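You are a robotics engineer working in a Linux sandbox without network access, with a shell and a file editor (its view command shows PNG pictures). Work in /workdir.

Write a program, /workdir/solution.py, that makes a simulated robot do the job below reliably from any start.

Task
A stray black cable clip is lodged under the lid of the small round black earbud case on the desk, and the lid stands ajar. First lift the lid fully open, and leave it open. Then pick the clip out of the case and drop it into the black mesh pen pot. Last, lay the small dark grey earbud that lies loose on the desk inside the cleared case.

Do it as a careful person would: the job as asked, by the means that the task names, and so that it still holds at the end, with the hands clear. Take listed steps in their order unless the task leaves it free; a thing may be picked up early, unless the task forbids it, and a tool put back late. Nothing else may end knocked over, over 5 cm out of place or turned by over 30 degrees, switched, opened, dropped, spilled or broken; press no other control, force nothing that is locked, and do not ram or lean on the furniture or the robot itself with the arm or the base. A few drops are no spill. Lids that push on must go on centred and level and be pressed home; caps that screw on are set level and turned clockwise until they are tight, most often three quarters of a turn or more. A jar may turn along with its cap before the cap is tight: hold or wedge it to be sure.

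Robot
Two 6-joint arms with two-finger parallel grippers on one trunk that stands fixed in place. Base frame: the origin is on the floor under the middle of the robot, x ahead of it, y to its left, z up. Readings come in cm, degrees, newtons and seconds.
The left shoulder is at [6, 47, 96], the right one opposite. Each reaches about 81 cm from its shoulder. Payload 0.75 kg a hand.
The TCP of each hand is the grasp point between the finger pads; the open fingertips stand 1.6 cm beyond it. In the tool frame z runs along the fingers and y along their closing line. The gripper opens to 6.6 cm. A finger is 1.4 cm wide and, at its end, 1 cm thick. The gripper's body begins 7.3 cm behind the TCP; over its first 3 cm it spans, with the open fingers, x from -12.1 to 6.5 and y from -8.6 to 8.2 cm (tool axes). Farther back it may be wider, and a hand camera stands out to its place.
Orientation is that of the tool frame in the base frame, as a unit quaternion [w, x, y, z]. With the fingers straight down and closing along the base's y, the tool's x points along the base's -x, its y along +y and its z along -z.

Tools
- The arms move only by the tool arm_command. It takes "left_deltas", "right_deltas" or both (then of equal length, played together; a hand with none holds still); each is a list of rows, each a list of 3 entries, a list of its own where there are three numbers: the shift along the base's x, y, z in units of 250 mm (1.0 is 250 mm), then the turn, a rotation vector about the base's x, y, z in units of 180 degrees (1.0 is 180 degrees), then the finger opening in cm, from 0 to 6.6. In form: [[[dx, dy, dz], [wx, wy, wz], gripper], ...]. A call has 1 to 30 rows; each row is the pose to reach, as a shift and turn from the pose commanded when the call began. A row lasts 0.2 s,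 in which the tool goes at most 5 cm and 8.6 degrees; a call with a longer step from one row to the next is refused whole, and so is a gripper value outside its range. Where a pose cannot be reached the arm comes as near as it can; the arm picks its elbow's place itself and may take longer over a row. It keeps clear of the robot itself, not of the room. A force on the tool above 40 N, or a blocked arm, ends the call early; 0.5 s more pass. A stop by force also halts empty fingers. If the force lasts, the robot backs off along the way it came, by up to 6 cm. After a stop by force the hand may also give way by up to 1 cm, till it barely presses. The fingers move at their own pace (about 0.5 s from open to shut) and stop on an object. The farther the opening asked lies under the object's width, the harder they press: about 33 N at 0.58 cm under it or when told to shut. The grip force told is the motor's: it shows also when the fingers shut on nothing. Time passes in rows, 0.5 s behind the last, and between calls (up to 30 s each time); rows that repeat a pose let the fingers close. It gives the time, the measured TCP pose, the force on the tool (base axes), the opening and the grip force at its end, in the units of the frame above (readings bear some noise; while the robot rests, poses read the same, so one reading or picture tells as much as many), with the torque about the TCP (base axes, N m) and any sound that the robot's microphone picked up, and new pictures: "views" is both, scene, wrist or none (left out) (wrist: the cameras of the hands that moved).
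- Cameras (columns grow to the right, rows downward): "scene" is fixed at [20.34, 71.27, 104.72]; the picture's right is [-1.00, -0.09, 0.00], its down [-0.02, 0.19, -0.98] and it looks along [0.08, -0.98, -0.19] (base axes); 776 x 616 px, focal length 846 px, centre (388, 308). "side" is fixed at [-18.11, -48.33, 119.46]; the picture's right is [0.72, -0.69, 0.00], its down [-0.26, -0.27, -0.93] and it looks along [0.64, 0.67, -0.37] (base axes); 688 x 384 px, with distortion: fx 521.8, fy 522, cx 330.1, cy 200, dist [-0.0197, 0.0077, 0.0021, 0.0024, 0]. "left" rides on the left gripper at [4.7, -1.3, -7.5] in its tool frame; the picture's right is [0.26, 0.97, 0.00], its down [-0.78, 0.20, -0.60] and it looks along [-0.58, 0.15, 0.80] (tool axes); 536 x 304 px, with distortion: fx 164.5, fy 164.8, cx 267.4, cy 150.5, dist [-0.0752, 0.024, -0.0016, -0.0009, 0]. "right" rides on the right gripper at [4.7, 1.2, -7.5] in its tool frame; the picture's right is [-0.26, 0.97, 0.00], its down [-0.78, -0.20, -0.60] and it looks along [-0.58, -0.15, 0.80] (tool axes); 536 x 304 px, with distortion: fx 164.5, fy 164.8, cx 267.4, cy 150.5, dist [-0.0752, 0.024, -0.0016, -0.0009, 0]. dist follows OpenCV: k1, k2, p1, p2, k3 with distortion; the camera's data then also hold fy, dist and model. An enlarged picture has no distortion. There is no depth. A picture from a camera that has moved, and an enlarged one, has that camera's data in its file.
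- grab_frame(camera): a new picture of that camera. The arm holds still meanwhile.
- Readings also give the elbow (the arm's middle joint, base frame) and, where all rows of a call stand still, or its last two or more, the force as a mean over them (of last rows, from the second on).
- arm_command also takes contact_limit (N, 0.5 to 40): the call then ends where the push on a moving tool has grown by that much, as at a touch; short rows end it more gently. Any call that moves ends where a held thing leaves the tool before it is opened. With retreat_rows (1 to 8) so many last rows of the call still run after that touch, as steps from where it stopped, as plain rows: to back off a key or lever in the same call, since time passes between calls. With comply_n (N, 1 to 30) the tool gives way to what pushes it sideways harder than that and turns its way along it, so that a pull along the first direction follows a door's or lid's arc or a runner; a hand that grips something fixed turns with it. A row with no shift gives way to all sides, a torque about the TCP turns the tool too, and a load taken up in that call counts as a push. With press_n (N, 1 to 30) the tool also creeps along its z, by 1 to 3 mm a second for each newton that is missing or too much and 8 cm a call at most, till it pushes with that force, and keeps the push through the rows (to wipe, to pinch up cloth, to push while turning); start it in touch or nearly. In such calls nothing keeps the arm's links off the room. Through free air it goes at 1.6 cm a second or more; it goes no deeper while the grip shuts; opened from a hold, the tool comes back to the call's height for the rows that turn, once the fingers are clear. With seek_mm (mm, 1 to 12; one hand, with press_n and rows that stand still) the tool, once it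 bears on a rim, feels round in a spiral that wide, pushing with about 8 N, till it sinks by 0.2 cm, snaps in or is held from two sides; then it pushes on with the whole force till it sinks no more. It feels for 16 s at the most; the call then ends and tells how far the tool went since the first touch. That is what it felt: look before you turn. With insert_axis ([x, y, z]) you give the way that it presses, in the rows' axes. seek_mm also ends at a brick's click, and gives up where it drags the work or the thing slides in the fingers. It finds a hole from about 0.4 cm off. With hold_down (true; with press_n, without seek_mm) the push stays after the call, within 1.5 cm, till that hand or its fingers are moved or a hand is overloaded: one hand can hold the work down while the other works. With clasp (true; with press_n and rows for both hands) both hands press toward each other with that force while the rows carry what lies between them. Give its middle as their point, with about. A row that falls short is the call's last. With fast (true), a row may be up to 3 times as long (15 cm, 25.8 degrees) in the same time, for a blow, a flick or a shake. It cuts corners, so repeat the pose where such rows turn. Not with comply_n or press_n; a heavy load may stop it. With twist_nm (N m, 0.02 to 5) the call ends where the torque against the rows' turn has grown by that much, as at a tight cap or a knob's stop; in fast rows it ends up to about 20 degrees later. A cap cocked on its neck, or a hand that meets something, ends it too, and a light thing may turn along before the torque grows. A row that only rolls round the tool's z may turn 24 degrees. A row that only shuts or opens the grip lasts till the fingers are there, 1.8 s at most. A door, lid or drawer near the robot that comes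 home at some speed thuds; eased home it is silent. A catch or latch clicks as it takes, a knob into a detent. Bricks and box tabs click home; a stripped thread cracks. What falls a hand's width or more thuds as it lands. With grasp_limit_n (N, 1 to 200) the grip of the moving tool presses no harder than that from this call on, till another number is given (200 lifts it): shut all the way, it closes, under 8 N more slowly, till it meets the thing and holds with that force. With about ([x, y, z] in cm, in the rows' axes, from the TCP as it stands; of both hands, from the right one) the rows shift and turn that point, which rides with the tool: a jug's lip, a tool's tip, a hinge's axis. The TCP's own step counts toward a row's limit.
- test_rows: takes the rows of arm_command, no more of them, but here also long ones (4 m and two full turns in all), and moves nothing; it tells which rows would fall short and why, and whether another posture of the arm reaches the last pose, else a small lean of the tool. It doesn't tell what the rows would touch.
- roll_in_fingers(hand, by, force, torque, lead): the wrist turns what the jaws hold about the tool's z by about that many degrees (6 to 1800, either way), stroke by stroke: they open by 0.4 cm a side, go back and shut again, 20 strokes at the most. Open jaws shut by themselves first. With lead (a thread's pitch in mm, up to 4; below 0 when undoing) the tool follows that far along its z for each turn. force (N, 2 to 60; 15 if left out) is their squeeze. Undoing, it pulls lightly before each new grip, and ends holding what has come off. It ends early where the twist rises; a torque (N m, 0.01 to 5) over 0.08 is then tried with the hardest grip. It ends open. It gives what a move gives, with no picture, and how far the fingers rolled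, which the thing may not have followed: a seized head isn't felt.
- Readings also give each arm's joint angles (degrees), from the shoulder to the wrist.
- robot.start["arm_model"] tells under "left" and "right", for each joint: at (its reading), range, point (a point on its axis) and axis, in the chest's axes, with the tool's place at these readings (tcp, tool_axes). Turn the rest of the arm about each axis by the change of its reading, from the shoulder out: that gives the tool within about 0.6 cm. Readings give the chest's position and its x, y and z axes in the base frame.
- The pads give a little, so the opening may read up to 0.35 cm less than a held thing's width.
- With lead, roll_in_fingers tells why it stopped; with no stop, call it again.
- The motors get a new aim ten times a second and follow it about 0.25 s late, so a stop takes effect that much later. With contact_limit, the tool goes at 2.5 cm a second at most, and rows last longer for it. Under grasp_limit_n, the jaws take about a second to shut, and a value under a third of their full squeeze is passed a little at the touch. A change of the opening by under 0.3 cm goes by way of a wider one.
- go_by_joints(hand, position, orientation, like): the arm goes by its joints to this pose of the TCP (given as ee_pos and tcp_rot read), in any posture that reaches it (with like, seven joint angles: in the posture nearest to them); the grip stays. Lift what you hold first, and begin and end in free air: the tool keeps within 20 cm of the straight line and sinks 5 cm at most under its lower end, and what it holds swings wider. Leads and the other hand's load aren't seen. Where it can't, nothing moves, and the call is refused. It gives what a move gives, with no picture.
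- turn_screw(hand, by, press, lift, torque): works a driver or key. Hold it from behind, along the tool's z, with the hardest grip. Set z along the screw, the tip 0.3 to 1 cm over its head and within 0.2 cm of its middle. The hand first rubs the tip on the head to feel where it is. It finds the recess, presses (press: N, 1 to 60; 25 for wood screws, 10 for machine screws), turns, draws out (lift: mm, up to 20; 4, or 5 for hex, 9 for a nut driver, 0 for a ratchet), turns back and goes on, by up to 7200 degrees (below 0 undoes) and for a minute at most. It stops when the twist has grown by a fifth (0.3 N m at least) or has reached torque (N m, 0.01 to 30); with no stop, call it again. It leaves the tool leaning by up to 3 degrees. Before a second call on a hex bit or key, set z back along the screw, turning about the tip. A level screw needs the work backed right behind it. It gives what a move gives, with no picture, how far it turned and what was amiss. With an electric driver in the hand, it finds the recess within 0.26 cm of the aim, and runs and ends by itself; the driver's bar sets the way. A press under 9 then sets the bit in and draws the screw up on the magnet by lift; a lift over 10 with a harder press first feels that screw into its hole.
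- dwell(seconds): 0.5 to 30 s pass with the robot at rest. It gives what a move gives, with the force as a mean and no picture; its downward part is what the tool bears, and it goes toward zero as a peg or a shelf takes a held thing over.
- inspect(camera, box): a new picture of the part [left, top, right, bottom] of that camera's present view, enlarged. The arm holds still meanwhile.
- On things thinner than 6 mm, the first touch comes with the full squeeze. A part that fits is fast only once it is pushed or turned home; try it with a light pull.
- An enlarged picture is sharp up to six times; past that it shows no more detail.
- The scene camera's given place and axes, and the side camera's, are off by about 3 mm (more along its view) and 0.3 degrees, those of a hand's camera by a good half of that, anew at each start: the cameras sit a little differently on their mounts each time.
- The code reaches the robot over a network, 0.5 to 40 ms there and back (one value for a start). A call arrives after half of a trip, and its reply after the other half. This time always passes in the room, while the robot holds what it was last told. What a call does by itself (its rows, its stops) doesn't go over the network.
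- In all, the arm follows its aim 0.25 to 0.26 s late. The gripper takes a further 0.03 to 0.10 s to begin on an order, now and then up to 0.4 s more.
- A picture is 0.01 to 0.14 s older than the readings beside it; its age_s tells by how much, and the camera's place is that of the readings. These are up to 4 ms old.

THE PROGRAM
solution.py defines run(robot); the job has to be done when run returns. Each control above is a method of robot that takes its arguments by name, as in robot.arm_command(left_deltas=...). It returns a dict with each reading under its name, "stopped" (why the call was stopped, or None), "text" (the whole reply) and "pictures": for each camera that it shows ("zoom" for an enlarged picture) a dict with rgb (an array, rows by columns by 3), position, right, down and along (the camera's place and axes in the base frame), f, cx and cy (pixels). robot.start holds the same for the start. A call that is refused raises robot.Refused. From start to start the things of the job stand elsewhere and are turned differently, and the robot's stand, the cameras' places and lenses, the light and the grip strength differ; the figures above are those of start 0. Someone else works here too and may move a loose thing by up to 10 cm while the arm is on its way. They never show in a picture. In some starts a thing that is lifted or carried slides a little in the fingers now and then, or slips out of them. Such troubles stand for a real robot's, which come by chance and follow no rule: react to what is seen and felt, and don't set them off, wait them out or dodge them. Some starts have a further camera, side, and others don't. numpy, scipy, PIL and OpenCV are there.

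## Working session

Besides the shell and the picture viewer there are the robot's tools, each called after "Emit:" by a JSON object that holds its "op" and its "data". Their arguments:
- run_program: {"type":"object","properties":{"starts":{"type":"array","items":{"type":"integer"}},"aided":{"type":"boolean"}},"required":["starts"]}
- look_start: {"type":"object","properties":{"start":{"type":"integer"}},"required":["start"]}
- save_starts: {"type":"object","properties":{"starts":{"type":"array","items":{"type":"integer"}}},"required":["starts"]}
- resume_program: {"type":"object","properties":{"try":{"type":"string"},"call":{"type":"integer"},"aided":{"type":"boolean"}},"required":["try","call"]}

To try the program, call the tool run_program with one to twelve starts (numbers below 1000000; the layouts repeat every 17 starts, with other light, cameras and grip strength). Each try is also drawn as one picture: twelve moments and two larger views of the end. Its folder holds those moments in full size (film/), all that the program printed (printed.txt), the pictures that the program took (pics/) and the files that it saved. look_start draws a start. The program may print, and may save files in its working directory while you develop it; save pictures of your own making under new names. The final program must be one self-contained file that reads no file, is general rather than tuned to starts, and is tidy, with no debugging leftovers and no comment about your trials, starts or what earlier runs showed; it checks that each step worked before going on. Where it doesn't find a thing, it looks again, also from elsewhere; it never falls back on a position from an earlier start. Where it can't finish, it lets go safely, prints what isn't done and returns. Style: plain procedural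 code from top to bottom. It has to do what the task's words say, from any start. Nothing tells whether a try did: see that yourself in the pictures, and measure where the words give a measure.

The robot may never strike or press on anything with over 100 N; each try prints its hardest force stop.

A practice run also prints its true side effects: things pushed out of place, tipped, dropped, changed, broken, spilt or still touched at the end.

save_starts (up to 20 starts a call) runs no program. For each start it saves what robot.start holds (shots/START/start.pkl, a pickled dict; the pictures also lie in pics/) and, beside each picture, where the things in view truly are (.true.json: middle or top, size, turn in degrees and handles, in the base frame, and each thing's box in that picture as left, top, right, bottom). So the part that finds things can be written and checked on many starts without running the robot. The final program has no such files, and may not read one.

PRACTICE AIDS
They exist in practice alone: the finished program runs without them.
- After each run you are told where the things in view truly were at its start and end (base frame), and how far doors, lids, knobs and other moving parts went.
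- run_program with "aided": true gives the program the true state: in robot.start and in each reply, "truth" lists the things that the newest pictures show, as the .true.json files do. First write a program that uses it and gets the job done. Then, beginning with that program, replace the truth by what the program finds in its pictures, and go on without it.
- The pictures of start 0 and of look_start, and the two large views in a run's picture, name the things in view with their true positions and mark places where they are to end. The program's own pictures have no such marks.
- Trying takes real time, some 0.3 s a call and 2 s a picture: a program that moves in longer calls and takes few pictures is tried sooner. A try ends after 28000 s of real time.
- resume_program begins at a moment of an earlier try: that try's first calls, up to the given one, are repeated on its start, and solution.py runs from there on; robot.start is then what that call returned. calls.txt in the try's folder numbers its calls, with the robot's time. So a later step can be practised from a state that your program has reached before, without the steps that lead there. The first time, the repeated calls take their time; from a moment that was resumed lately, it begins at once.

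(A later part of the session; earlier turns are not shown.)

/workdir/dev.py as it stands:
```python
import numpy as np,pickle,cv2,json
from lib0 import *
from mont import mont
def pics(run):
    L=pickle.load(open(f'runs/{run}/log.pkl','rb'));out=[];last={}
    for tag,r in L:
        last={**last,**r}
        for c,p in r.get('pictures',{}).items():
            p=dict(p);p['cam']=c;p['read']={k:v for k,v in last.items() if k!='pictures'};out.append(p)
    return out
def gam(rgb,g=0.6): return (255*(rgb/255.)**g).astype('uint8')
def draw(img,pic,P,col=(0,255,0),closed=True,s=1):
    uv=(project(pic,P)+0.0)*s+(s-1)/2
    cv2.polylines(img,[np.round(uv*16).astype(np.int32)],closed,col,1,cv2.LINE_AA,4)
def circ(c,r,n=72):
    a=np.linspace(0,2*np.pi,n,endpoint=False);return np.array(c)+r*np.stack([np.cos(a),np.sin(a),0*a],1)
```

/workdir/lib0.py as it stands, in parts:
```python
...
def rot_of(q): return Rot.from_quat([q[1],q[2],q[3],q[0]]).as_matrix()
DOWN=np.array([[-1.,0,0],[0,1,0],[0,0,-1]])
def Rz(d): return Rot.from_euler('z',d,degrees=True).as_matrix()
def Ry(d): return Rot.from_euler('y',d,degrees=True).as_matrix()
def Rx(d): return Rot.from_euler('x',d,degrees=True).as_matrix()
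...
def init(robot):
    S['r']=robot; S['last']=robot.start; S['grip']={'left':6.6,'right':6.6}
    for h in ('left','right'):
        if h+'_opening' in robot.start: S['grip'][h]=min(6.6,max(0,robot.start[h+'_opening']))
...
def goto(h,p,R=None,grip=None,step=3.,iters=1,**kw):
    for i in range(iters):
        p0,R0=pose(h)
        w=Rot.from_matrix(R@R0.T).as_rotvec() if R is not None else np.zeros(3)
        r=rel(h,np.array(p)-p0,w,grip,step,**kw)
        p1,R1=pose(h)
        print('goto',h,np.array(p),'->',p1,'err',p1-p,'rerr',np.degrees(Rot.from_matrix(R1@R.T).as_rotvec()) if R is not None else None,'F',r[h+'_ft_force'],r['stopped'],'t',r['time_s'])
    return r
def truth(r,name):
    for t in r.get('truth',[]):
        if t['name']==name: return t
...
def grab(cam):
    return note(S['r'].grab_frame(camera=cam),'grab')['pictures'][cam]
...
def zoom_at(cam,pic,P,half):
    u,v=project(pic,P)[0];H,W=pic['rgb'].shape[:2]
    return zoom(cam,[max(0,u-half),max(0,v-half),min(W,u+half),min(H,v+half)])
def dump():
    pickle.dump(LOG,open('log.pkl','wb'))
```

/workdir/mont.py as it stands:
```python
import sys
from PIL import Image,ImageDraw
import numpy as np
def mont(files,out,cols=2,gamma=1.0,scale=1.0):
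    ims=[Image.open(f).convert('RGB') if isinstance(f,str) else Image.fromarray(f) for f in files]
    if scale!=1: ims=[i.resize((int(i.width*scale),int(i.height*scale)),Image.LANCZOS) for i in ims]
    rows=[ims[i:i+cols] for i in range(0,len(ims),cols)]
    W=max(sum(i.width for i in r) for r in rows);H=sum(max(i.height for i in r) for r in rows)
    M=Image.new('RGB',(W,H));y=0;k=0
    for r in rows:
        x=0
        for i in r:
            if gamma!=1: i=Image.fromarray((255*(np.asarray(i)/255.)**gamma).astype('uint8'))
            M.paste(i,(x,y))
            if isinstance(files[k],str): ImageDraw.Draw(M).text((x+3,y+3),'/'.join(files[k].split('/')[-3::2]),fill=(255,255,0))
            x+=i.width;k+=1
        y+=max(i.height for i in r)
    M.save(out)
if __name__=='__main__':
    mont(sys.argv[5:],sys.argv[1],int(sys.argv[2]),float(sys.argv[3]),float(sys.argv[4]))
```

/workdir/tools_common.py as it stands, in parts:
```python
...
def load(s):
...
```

```bash
cd /workdir; cat > kin.py <<'E'
import numpy as np
from scipy.spatial.transform import Rotation as Rot
J6=[0,1,3,4,5,6]
class Arm:
    def __init__(s,st,h):
        m=st['arm_model'][h];c=np.array(st['chest position']);A=np.array(st['chest axes'])
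        s.at=np.radians(m['at'])[J6];s.pt=np.array(m['point'])[J6]@A+c;s.ax=np.array(m['axis'])[J6]@A
        s.ax/=np.linalg.norm(s.ax,axis=1)[:,None]
        s.tcp=np.array(m['tcp'])@A+c;s.R=Rot.from_matrix((np.array(m['tool_axes'])@A).T).as_matrix();s.rng=np.radians(m['range'])[J6]
    def fk(s,q):
        R=np.eye(3);t=np.zeros(3);P=[];X=[]
        for i in range(6):
            P.append(R@s.pt[i]+t);X.append(R@s.ax[i])
            Q=Rot.from_rotvec(s.ax[i]*(q[i]-s.at[i])).as_matrix()
            t=t+R@(s.pt[i]-Q@s.pt[i]);R=R@Q
        p=R@s.tcp+t;X=np.array(X);P=np.array(P)
        return p,R@s.R,np.vstack([np.cross(X,p-P).T,X.T])
    def ik(s,p,R,q):
        q=np.array(q,float)
        for i in range(30):
            p0,R0,J=s.fk(q);e=np.r_[p-p0,Rot.from_matrix(R@R0.T).as_rotvec()]
            if np.abs(e).max()<1e-6:break
            dq=np.linalg.lstsq(J,e,rcond=None)[0];q+=dq*min(1,.3/np.abs(dq).max())
        return q
E
python3 -c "
from dev import *;from kin import *
st=pickle.load(open('shots/0/start.pkl','rb'));A=Arm(st,'left')
D=pickle.load(open('runs/004_start0/servo.pkl','rb'))
for k,(tag,cp,cR,r) in enumerate(D):
    q=np.radians(r['left_joint angles'])[J6];p=np.array(r['left_ee_pos']);R=rot_of(r['left_tcp_rot'])
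    pf,Rf,J=A.fk(q)
    qc=A.ik(cp,cR,q);qm=A.ik(p,R,q)
    J[:3]/=100
    tau=J.T@np.r_[r['left_ft_force'],r['left_wrist_torque']]
    if k<52 or k>135:print(tag,r['time_s'],'cmd',cp,'err',p-cp,'dq',np.degrees(qm-qc),'tau',tau)
    if k==195:print(pf-p)
"
```

```text
big 2.2 cmd [44. 20. 92.] err [-0.4   0.15  0.16] dq [ 0.01 -0.73  0.87  0.3   0.07 -0.19] tau [0.79 1.84 6.18 0.24 4.1  0.  ]
dwell 3.7 cmd [44. 20. 92.] err [-0.33  0.13  0.15] dq [-0.02 -0.6   0.67  0.3   0.14 -0.22] tau [-0.04  1.61  5.8  -0.11  3.91  0.  ]
dwell 7.2 cmd [44. 20. 92.] err [-0.22  0.08  0.16] dq [ 0.01 -0.5   0.5   0.17  0.03 -0.15] tau [ 0.56  0.14  3.05  0.12  2.48 -0.01]
dwell 17.7 cmd [44. 20. 92.] err [-0.12  0.09  0.12] dq [-0.11 -0.38  0.38  0.26 -0.04 -0.19] tau [ 0.49 -0.28  1.28  0.12  1.22 -0.01]
ax2 18.5 cmd [44.  20.  91.8] err [-0.08  0.07  0.31] dq [-0.13 -0.51  0.21  0.29  0.1  -0.22] tau [ 0.02 -2.   -1.51 -0.05  0.07  0.01]
ax2 19.2 cmd [44.  20.  91.6] err [0.   0.02 0.47] dq [-0.15 -0.53 -0.07  0.32  0.25 -0.24] tau [ 0.18 -2.44 -2.27  0.04 -0.3   0.03]
ax2 19.9 cmd [44.  20.  91.4] err [0.02 0.01 0.59] dq [-0.17 -0.67 -0.09  0.35  0.24 -0.39] tau [ 0.51 -2.28 -1.69  0.17  0.07  0.02]
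ax2 20.6 cmd [44.  20.  91.2] err [0.03 0.03 0.57] dq [-0.19 -0.67 -0.05  0.35  0.2  -0.41] tau [ 0.31 -3.08 -2.92  0.12 -0.52  0.04]
ax2 21.4 cmd [44. 20. 91.] err [0.01 0.06 0.6 ] dq [-0.18 -0.82  0.13  0.28  0.07 -0.38] tau [ 0.37 -2.68 -2.61  0.11 -0.45  0.  ]
ax2 22.1 cmd [44.  20.  90.8] err [-0.03  0.09  0.61] dq [-0.18 -0.92  0.28  0.28  0.03 -0.39] tau [ 0.05 -3.15 -2.88 -0.04 -0.48 -0.03]
ax2 22.8 cmd [44.  20.  90.6] err [-0.03  0.09  0.55] dq [-0.21 -0.83  0.25  0.35  0.06 -0.44] tau [ 0.14 -2.77 -2.43 -0.04 -0.29 -0.04]
ax2 23.5 cmd [44.  20.  90.4] err [-0.09  0.12  0.6 ] dq [-0.2  -0.99  0.41  0.35  0.06 -0.43] tau [ 0.28 -2.8  -2.82  0.08 -0.57 -0.01]
ax2 24.2 cmd [44.  20.  90.2] err [-0.06  0.1   0.66] dq [-0.21 -1.07  0.42  0.38 -0.03 -0.45] tau [ 0.23 -2.81 -2.55  0.09 -0.34  0.03]
ax2 24.9 cmd [44. 20. 90.] err [-0.06  0.14  0.6 ] dq [-0.25 -1.07  0.56  0.38 -0.16 -0.5 ] tau [ 0.21 -3.06 -2.91 -0.   -0.51 -0.05]
ax2 25.7 cmd [44.  20.  89.8] err [-0.04  0.12  0.56] dq [-0.25 -1.    0.52  0.38 -0.19 -0.49] tau [-0.17 -2.32 -2.07 -0.11 -0.24 -0.03]
ax2 26.4 cmd [44.  20.  89.6] err [-0.1   0.14  0.58] dq [-0.22 -1.13  0.69  0.38 -0.24 -0.47] tau [-0.41 -2.77 -2.74 -0.22 -0.53 -0.04]
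ax2 27.1 cmd [44.  20.  89.8] err [-0.11  0.14  0.35] dq [-0.21 -0.88  0.75  0.35 -0.38 -0.44] tau [-0.33 -1.2  -0.53 -0.18  0.01 -0.02]
ax2 27.8 cmd [44. 20. 90.] err [-0.17  0.17  0.14] dq [-0.18 -0.76  0.97  0.32 -0.57 -0.41] tau [-0.17 -0.9   0.04 -0.08  0.18 -0.01]
ax2 28.6 cmd [44.  20.  90.2] err [-0.26  0.24 -0.07] dq [-0.2  -0.67  1.25  0.37 -0.68 -0.44] tau [-0.31  1.23  3.74 -0.16  1.96  0.02]
ax2 29.3 cmd [44.  20.  90.4] err [-0.35  0.31 -0.25] dq [-0.19 -0.55  1.42  0.31 -0.66 -0.4 ] tau [ 0.05  1.81  5.31 -0.05  2.86 -0.03]
ax2 30.0 cmd [44.  20.  90.6] err [-0.38  0.33 -0.44] dq [-0.21 -0.44  1.61  0.38 -0.87 -0.45] tau [-0.47  1.74  5.16 -0.29  2.78 -0.04]
ax2 30.7 cmd [44.  20.  90.8] err [-0.4   0.34 -0.56] dq [-0.23 -0.24  1.53  0.41 -0.73 -0.48] tau [-0.51  2.16  4.68 -0.31  2.22 -0.03]
ax2 31.4 cmd [44. 20. 91.] err [-0.42  0.35 -0.68] dq [-0.21 -0.1   1.56  0.39 -0.73 -0.45] tau [-0.51  2.96  5.17 -0.3   2.25 -0.03]
ax2 32.2 cmd [44.  20.  91.2] err [-0.36  0.29 -0.64] dq [-0.19  0.02  1.27  0.38 -0.57 -0.43] tau [-0.61  2.31  4.77 -0.33  2.27 -0.06]
ax2 32.9 cmd [44.  20.  91.4] err [-0.35  0.27 -0.73] dq [-0.21  0.16  1.21  0.45 -0.56 -0.46] tau [-0.47  2.72  4.89 -0.23  2.16  0.  ]
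ax2 33.6 cmd [44.  20.  91.6] err [-0.38  0.28 -0.9 ] dq [-0.16  0.25  1.41  0.36 -0.78 -0.38] tau [ 0.11  1.88  1.88 -0.03  0.24 -0.01]
ax2 34.3 cmd [44.  20.  91.8] err [-0.47  0.35 -1.08] dq [-0.14  0.35  1.61  0.3  -0.76 -0.34] tau [-0.1   2.68  2.87 -0.09  0.65  0.02]
ax2 35.0 cmd [44. 20. 92.] err [-0.45  0.33 -1.17] dq [-0.16  0.51  1.53  0.37 -0.75 -0.39] tau [ 0.02  3.25  4.08 -0.02  1.29  0.01]
ax2 35.8 cmd [44.  20.  92.2] err [-0.48  0.38 -1.27] dq [-0.18  0.57  1.64  0.34 -0.75 -0.39] tau [0.4  3.46 3.95 0.12 1.09 0.  ]
ax2 36.5 cmd [44.  20.  92.4] err [-0.46  0.35 -1.35] dq [-0.15  0.77  1.46  0.31 -0.62 -0.35] tau [0.38 3.56 3.97 0.09 1.07 0.  ]
ax2 37.2 cmd [44.  20.  92.6] err [-0.43  0.34 -1.37] dq [-0.16  0.83  1.41  0.31 -0.63 -0.36] tau [ 0.01  3.76  3.82 -0.14  0.86 -0.05]
ax2 37.9 cmd [44.  20.  92.8] err [-0.44  0.33 -1.47] dq [-0.17  0.93  1.44  0.37 -0.67 -0.39] tau [-0.67  3.27  3.36 -0.31  0.74 -0.02]
ax2 38.6 cmd [44. 20. 93.] err [-0.4   0.34 -1.48] dq [-0.17  1.02  1.32  0.28 -0.56 -0.36] tau [ 0.08  3.52  3.26 -0.01  0.56 -0.03]
ax2 39.4 cmd [44.  20.  93.2] err [-0.39  0.3  -1.52] dq [-0.14  1.09  1.28  0.28 -0.6  -0.33] tau [ 0.23  3.99  3.62  0.04  0.58 -0.01]
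ax2 40.1 cmd [44.  20.  93.4] err [-0.39  0.35 -1.63] dq [-0.18  1.19  1.34  0.25 -0.6  -0.35] tau [0.16 3.83 3.06 0.02 0.24 0.  ]
ax2 40.8 cmd [44.  20.  93.6] err [-0.3   0.24 -1.55] dq [-0.14  1.28  1.02  0.28 -0.53 -0.33] tau [ 0.34  3.58  3.34  0.08  0.58 -0.04]
ax2 41.5 cmd [44.  20.  93.4] err [-0.28  0.23 -1.31] dq [-0.19  1.16  0.75  0.37 -0.2  -0.4 ] tau [0.09 2.86 1.88 0.02 0.01 0.02]
ax2 42.3 cmd [44.  20.  93.2] err [-0.26  0.22 -1.07] dq [-0.16  1.01  0.5   0.31  0.1  -0.36] tau [ 0.12  0.79 -1.67  0.03 -1.42  0.  ]
ax2 43.0 cmd [44. 20. 93.] err [-0.2   0.17 -0.88] dq [-0.18  0.85  0.39  0.36  0.06 -0.39] tau [ 0.7   0.05 -2.24  0.28 -1.48  0.  ]
ax2 43.7 cmd [44.  20.  92.8] err [-0.11  0.11 -0.77] dq [-0.18  0.72  0.37  0.35 -0.21 -0.39] tau [ 0.05 -0.71 -4.58 -0.06 -2.91 -0.05]
ax2 44.4 cmd [44.  20.  92.6] err [-0.11  0.12 -0.67] dq [-0.16  0.6   0.37  0.28 -0.18 -0.35] tau [ 0.11 -1.33 -4.84 -0.02 -2.84 -0.06]
ax2 45.1 cmd [44.  20.  92.4] err [-0.15  0.13 -0.64] dq [-0.18  0.47  0.52  0.38 -0.27 -0.4 ] tau [-0.18 -1.23 -4.68 -0.1  -2.74 -0.03]
ax2 45.9 cmd [44.  20.  92.2] err [-0.11  0.1  -0.48] dq [-0.19  0.37  0.36  0.41 -0.17 -0.42] tau [-0.05 -1.84 -4.5  -0.07 -2.31 -0.06]
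ax2 46.6 cmd [44. 20. 92.] err [-0.14  0.13 -0.42] dq [-0.2   0.26  0.42  0.41 -0.12 -0.43] tau [-0.1  -1.48 -4.19 -0.09 -2.25 -0.04]
ax2 47.3 cmd [44.  20.  91.8] err [-0.13  0.11 -0.37] dq [-0.16  0.21  0.4   0.34 -0.15 -0.37] tau [ 0.27 -1.59 -4.13  0.05 -2.09 -0.04]
ax2 48.0 cmd [44.  20.  91.6] err [-0.14  0.09 -0.25] dq [-0.1   0.08  0.37  0.28 -0.08 -0.3 ] tau [-0.28 -1.36 -3.43 -0.14 -1.69 -0.03]
ax2 48.8 cmd [44.  20.  91.4] err [-0.13  0.1  -0.15] dq [-0.17 -0.12  0.5   0.4  -0.23 -0.41] tau [ 0.02 -2.15 -4.06 -0.03 -1.81  0.01]
ax2 49.5 cmd [44.  20.  91.2] err [-0.13  0.08 -0.02] dq [-0.12 -0.24  0.43  0.33 -0.14 -0.34] tau [-0.19 -1.88 -3.25 -0.09 -1.31  0.  ]
dwell 53.0 cmd [44.  20.  91.2] err [-0.16  0.11 -0.11] dq [-0.16 -0.2   0.55  0.4  -0.2  -0.4 ] tau [ 0.   -1.32 -2.29 -0.06 -0.88 -0.02]
ax0 53.7 cmd [43.8 20.  91.2] err [-0.11  0.21 -0.29] dq [-0.27  0.09  0.44  0.34 -0.06 -0.5 ] tau [-0.4  -1.77 -4.17 -0.23 -2.05 -0.04]
ax0 54.4 cmd [43.6 20.  91.2] err [-0.13  0.23 -0.52] dq [-0.3   0.35  0.48  0.39 -0.11 -0.53] tau [-0.16 -1.22 -4.56 -0.1  -2.56 -0.05]
ax0 55.2 cmd [43.4 20.  91.2] err [-0.1   0.26 -0.73] dq [-0.34  0.61  0.49  0.36 -0.22 -0.57] tau [-0.56 -1.35 -5.11 -0.26 -2.95 -0.02]
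ax1 119.4 cmd [43.2 19.4 91.2] err [-0.28  0.42  0.12] dq [-0.36 -1.03  1.43  0.36 -0.52 -0.47] tau [-0.22  1.84  5.94 -0.09  3.33  0.  ]
ax1 120.2 cmd [43.2 19.2 91.2] err [-0.31  0.47  0.12] dq [-0.39 -1.13  1.61  0.36 -0.58 -0.5 ] tau [-0.5   1.13  5.08 -0.26  3.12 -0.06]
dwell 123.7 cmd [43.2 19.2 91.2] err [-0.25  0.41  0.12] dq [-0.34 -1.04  1.45  0.29 -0.62 -0.54] tau [-0.11  1.08  4.66 -0.05  2.82 -0.01]
z3 124.4 cmd [43.2 19.2 88.2] err [0.   0.19 0.61] dq [-0.37 -1.03  0.47  0.45 -0.03 -0.65] tau [ 0.05 -2.49 -2.39  0.04 -0.43 -0.02]
z3 125.1 cmd [43.2 19.2 91.2] err [-0.61  0.57 -1.67] dq [-0.3   0.94  1.87  0.44 -0.71 -0.44] tau [-0.66  3.93  2.41 -0.36 -0.25 -0.04]
z3 125.8 cmd [43.2 19.2 88.2] err [-0.12  0.13  0.7 ] dq [-0.18 -1.17  0.51  0.35  0.13 -0.43] tau [ 0.28 -3.02 -2.8   0.1  -0.49 -0.03]
z3 126.6 cmd [43.2 19.2 91.2] err [-0.43  0.4  -1.45] dq [-0.25  0.97  1.36  0.42 -0.64 -0.39] tau [-0.38  3.65  3.23 -0.19  0.52 -0.01]
z3 127.3 cmd [43.2 19.2 88.2] err [-0.19 -0.06  0.69] dq [ 0.02 -1.1   0.41  0.45  0.09 -0.26] tau [-0.38 -2.6  -2.6  -0.18 -0.53 -0.03]
z3 128.0 cmd [43.2 19.2 91.2] err [-0.56  0.23 -1.48] dq [ 0.04  0.93  1.49  0.36 -0.82 -0.08] tau [-0.28  3.84  3.33 -0.14  0.51  0.  ]
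z3slow 131.5 cmd [43.2 19.2 88.2] err [-0.08  0.02  0.63] dq [-0.11 -1.04  0.44  0.37 -0.09 -0.25] tau [-0.04 -2.47 -2.13  0.   -0.21  0.01]
fine 132.2 cmd [43.2  19.2  88.15] err [-0.07  0.02  0.59] dq [-0.15 -0.94  0.35  0.45 -0.01 -0.32] tau [-0.19 -2.71 -2.22 -0.03 -0.15  0.02]
fine 133.0 cmd [43.2 19.2 88.1] err [-0.08  0.03  0.61] dq [-0.15 -0.98  0.38  0.45  0.   -0.32] tau [ 0.62 -2.48 -1.82  0.3   0.03  0.03]
fine 133.7 cmd [43.2  19.2  88.05] err [-0.07  0.03  0.62] dq [-0.16 -0.97  0.35  0.45  0.03 -0.33] tau [ 0.01 -2.87 -2.71  0.05 -0.44  0.01]
fine 134.4 cmd [43.2 19.2 88. ] err [-0.13  0.08  0.54] dq [-0.16 -1.05  0.65  0.45 -0.19 -0.34] tau [-0.01 -2.64 -2.59  0.04 -0.49  0.03]
fine 135.1 cmd [43.2  19.2  87.95] err [-0.11  0.06  0.46] dq [-0.15 -0.84  0.47  0.42 -0.06 -0.31] tau [-0.38 -1.92 -0.89 -0.15  0.48  0.03]
fine 135.9 cmd [43.2 19.2 87.9] err [-0.11  0.07  0.48] dq [-0.16 -0.87  0.47  0.42 -0.03 -0.32] tau [-0.16 -2.58 -1.32 -0.02  0.42  0.01]
fine 136.6 cmd [43.2  19.2  87.85] err [-0.1   0.06  0.51] dq [-0.12 -0.93  0.5   0.35 -0.1  -0.26] tau [ 0.27 -2.94 -3.03  0.14 -0.67  0.05]
fine 137.3 cmd [43.2 19.2 87.8] err [-0.09  0.08  0.54] dq [-0.19 -1.    0.56  0.45 -0.16 -0.37] tau [ 0.19 -2.67 -2.7   0.12 -0.55  0.05]
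fine 138.0 cmd [43.2  19.2  87.75] err [-0.1   0.09  0.56] dq [-0.19 -1.04  0.59  0.45 -0.14 -0.37] tau [-0.26 -2.19 -1.69 -0.16 -0.14 -0.05]
fine 138.8 cmd [43.2 19.2 87.7] err [-0.09  0.08  0.59] dq [-0.19 -1.04  0.53  0.45 -0.08 -0.37] tau [-0.05 -2.77 -2.57 -0.02 -0.42 -0.02]
rand 139.7 cmd [42.55 16.32 88.33] err [-0.39  0.48  0.06] dq [-0.26 -0.93  1.42  0.36 -0.15 -0.4 ] tau [-0.28  0.97  4.01  0.1   2.78  0.02]
rand 140.8 cmd [42.1  23.67 92.35] err [-0.35  0.1  -0.95] dq [ 0.21  0.81  0.65 -0.21 -0.25  0.2 ] tau [-0.31 -0.29 -5.26  0.12 -3.13 -0.05]
rand 142.1 cmd [45.86 12.54 93.84] err [-0.48  0.46  0.08] dq [-0.25 -1.56  2.5   0.56 -1.06 -0.35] tau [0.32 2.08 6.16 0.06 3.95 0.  ]
rand 143.4 cmd [37.5  18.76 88.23] err [-0.24  0.22 -0.89] dq [-0.11  1.01  0.29  0.34 -0.04 -0.38] tau [ 0.34  0.25 -5.09 -0.25 -3.56  0.03]
rand 144.8 cmd [42.23 18.14 95.98] err [-0.45  0.2  -1.85] dq [ 0.26  1.46  1.25 -0.3  -0.45  0.31] tau [ 0.46  3.7   2.51 -0.06  0.   -0.05]
rand 145.9 cmd [43.33 18.22 89.08] err [-0.28  0.4  -0.03] dq [-0.35 -0.93  1.63  0.43 -0.82 -0.41] tau [-0.52  1.91  6.23  0.    3.69  0.01]
rand 147.2 cmd [40.29 26.23 95.47] err [ 0.05 -0.19 -0.95] dq [-0.05  1.34 -0.05  0.41 -0.51 -0.38] tau [ 0.15 -0.15 -4.88 -0.55 -3.65 -0.02]
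rand 148.7 cmd [41.91 17.41 91.13] err [-0.48  0.23  0.26] dq [ 0.43 -1.2   1.41 -0.76 -0.29  0.65] tau [ 1.15  1.83  6.18 -0.18  3.71  0.02]
rand 150.1 cmd [34.26 25.32 94.3 ] err [-0.12  0.02 -0.32] dq [-0.05  0.64 -0.16  0.21  0.54  0.07] tau [-0.23 -0.03 -4.66  0.45 -2.74  0.09]
rand 151.4 cmd [38.04 14.4  91.6 ] err [-0.28  0.61  0.04] dq [-0.53 -1.31  1.91  0.71 -0.9  -0.82] tau [-1.06  1.3   5.41  0.22  3.11  0.03]
rand 152.5 cmd [39.07 15.18 88.73] err [-0.54  0.22  0.24] dq [ 0.35 -1.09  1.28 -0.26 -0.12  0.37] tau [ 0.64  1.15  5.15 -0.05  3.37 -0.02]
rand 154.0 cmd [35.99 27.07 90.92] err [-0.4   0.13 -0.43] dq [-0.02  0.4   0.37  0.09  0.48  0.  ] tau [-0.06  0.29 -3.97  0.52 -2.22 -0.03]
rand 155.6 cmd [39.61 27.27 92.  ] err [-0.35  0.31  0.17] dq [-0.52 -1.07  1.32  0.72 -0.45  0.08] tau [-0.05  1.2   5.   -0.03  2.68  0.04]
rand 156.9 cmd [47.23 19.36 94.06] err [-0.09  0.38  0.02] dq [-0.57 -0.71  1.12  0.77 -0.4  -0.9 ] tau [-1.55  2.64  6.28  0.15  4.23 -0.05]
rand 158.3 cmd [39.22 23.75 93.69] err [-0.16  0.03 -0.86] dq [ 0.13  1.13  0.15 -0.07  0.05 -0.51] tau [ 0.3  -0.21 -5.34 -0.06 -3.44 -0.06]
rand 159.6 cmd [46.91 27.49 88.12] err [-0.76  0.05  0.03] dq [ 0.15 -0.88  1.33  0.76  0.12 -0.11] tau [-0.76  1.35  5.75  0.54  3.82  0.08]
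rand 161.1 cmd [35.23 27.56 95.12] err [ 0.07  0.14 -0.16] dq [-0.45  0.75 -0.69  0.44  1.12 -0.57] tau [-0.09 -0.65 -5.16 -0.16 -2.73 -0.03]
rand 162.4 cmd [45.03 26.78 90.13] err [-0.48  0.29  0.18] dq [-0.14 -1.24  1.63  0.08 -0.56  0.17] tau [ 0.68  1.33  5.59 -0.42  3.24 -0.05]
rand 164.0 cmd [33.61 23.71 92.91] err [ 0.14  0.19 -0.49] dq [-0.66  0.76 -0.01  0.58 -0.14 -1.01] tau [ 0.22 -0.02 -5.1  -0.07 -3.67 -0.01]
rand 165.3 cmd [44.37 20.2  95.43] err [-0.51  0.39  0.01] dq [ 0.08 -1.58  2.49 -0.41 -1.24 -0.02] tau [ 1.    1.39  5.74 -0.31  3.74  0.02]
rand 166.6 cmd [38.16 18.88 95.73] err [-0.05  0.07 -1.11] dq [-0.43  1.29  0.24  0.9  -0.2  -0.23] tau [ 0.03 -0.62 -5.92 -0.12 -3.85  0.04]
rand 167.9 cmd [46.32 15.61 89.  ] err [-0.61  0.47  0.  ] dq [ 0.05 -1.43  2.54 -0.12 -0.8  -0.31] tau [ 0.72  1.95  6.4   0.1   4.68 -0.02]
rand 168.9 cmd [45.15 20.97 90.31] err [-0.29  0.11 -1.61] dq [ 0.09  1.26  1.14 -0.04 -1.15 -0.12] tau [-0.01 -0.66 -6.45  0.07 -5.18  0.  ]
rand 170.2 cmd [47.39 17.91 92.42] err [-0.23  0.27 -1.67] dq [-0.05  1.57  0.53 -0.32 -0.13 -0.1 ] tau [-2.12 -0.35 -6.11  0.24 -4.69  0.03]
rand 171.7 cmd [39.1  26.56 88.34] err [-0.18  0.24 -0.91] dq [-0.63  1.25  0.12  1.1   0.02 -1.04] tau [ 0.   -0.32 -5.01  0.01 -2.92  0.04]
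rand 173.0 cmd [33.15 17.84 88.63] err [-0.3   0.69 -0.11] dq [-0.42 -0.74  1.36  0.08 -0.07 -0.74] tau [ 0.08  2.21  4.65 -0.26  1.82 -0.11]
rand 174.8 cmd [47.16 14.03 94.92] err [-0.51  0.05 -0.12] dq [ 0.06 -1.27  2.45  0.65 -1.35 -0.16] tau [-0.1   2.81  6.67  0.23  4.63  0.07]
rand 176.5 cmd [40.33 27.62 94.21] err [ 0.04 -0.08 -0.6 ] dq [ 0.16  1.17 -0.43 -0.19  0.32 -0.1 ] tau [ 0.37  0.13 -4.71  0.11 -2.98 -0.09]
rand 177.8 cmd [46.22 20.17 90.75] err [-0.3   0.4   0.31] dq [-0.34 -1.44  1.94  0.39 -0.7  -0.14] tau [-0.98  2.34  6.2   0.04  4.13  0.01]
rand 179.1 cmd [46.2  25.   93.34] err [-0.09  0.07 -1.36] dq [-0.13  1.84 -0.23  0.27  0.33  0.01] tau [ 0.62 -0.21 -5.87 -0.1  -4.15 -0.01]
rand 180.7 cmd [45.91 15.95 89.13] err [-0.28  0.52  0.25] dq [-0.39 -1.06  1.25  0.39 -0.02 -0.53] tau [-0.29  0.57  3.74  0.13  2.77  0.04]
rand 182.2 cmd [38.93 26.56 92.49] err [-0.11 -0.1  -0.87] dq [ 0.17  1.03  0.35  0.11 -0.62 -0.06] tau [-0.16 -0.03 -5.11  0.27 -3.81  0.02]
rand 183.7 cmd [40.85 13.42 95.86] err [-0.2   0.51 -0.13] dq [-0.4  -1.12  2.1   0.38 -1.   -0.39] tau [-0.52  1.7   5.77  0.23  3.87 -0.  ]
rand 185.0 cmd [47.67 21.44 90.56] err [-0.22  0.09  0.6 ] dq [ 0.07 -1.07  0.62 -0.08  0.1   0.31] tau [-0.28 -2.69 -3.16 -0.03 -1.02 -0.  ]
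rand 186.1 cmd [41.67 21.64 95.7 ] err [-0.15  0.   -1.15] dq [-0.26  0.82  0.96  0.81 -1.08 -0.41] tau [ 0.28 -0.86 -5.87 -0.13 -4.22 -0.03]
rand 187.4 cmd [33.94 23.61 88.7 ] err [ 0.08 -0.21  0.37] dq [ 0.24 -0.87  0.29 -0.03 -0.78  0.1 ] tau [-0.02 -1.79 -1.84  0.08 -0.6   0.02]
rand 189.0 cmd [46.69 24.25 95.32] err [-0.67  0.12 -0.5 ] dq [ 0.12 -0.19  1.22  0.42  0.18  0.02] tau [0.32 1.82 4.64 0.31 2.9  0.07]
rand 189.9 cmd [46.03 22.15 91.97] err [-0.33  0.22  0.04] dq [-0.   -1.01  1.57 -0.08 -0.86 -0.25] tau [ 1.36  2.08  6.3   0.01  3.64 -0.  ]
rand 191.0 cmd [43.66 19.37 92.06] err [-0.23  0.38 -1.1 ] dq [-0.53  1.13  0.28  0.87  0.5  -0.85] tau [-0.51  0.13 -5.06 -0.13 -3.4   0.02]
rand 192.3 cmd [35.96 24.93 91.91] err [-0.17 -0.31 -0.49] dq [ 0.52  1.29 -0.78 -0.06  0.94  0.48] tau [ 0.18  0.06 -4.5   0.19 -2.53 -0.05]
[ 0.04  0.03 -0.02]
```

```bash
cd /workdir; cat lib0.py > solution.py; cat >> solution.py <<'E'
def run(robot):
    init(robot); st=robot.start
    C=np.array(truth(st,'earbud case')['centre']);B=np.array(truth(st,'left earbud')['centre']);Pp=np.array(truth(st,'pen pot')['centre'])
    for P,h in ((C+[0,0,2],70),(B,50),(Pp,90)): zoom_at('scene',st['pictures']['scene'],P,h)
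    M=(C+Pp)/2
    def shot(p,R):
        goto('left',p,R)
        grab('left')
    base=np.array([M[0]+3,M[1]+4,92.])
    for d in ([0,0,4],[0,0,0],[4,0,0],[0,0,0],[-4,0,0],[0,0,0],[0,4,0],[0,0,0],[0,-4,0],[0,0,0],[0,0,-3],[0,0,0]):
        shot(base+d,Ry(-10)@DOWN)
    for R in (DOWN,Ry(-25)@DOWN,Ry(10)@DOWN,Rx(-15)@DOWN,Rx(15)@DOWN,Rz(-30)@DOWN,Rz(30)@DOWN):
        shot(base+[0,3,2],R)
    shot(base+[-6,0,0],Ry(-45)@DOWN)
    shot(base+[0,6,3],Rz(-80)@DOWN)
    shot(base+[0,6,3],DOWN)
    shot(base+[0,8,3],Rz(80)@DOWN)
    shot(base+[0,0,0],Ry(-10)@DOWN)
    dump()
E
```

```text
(no output)
```

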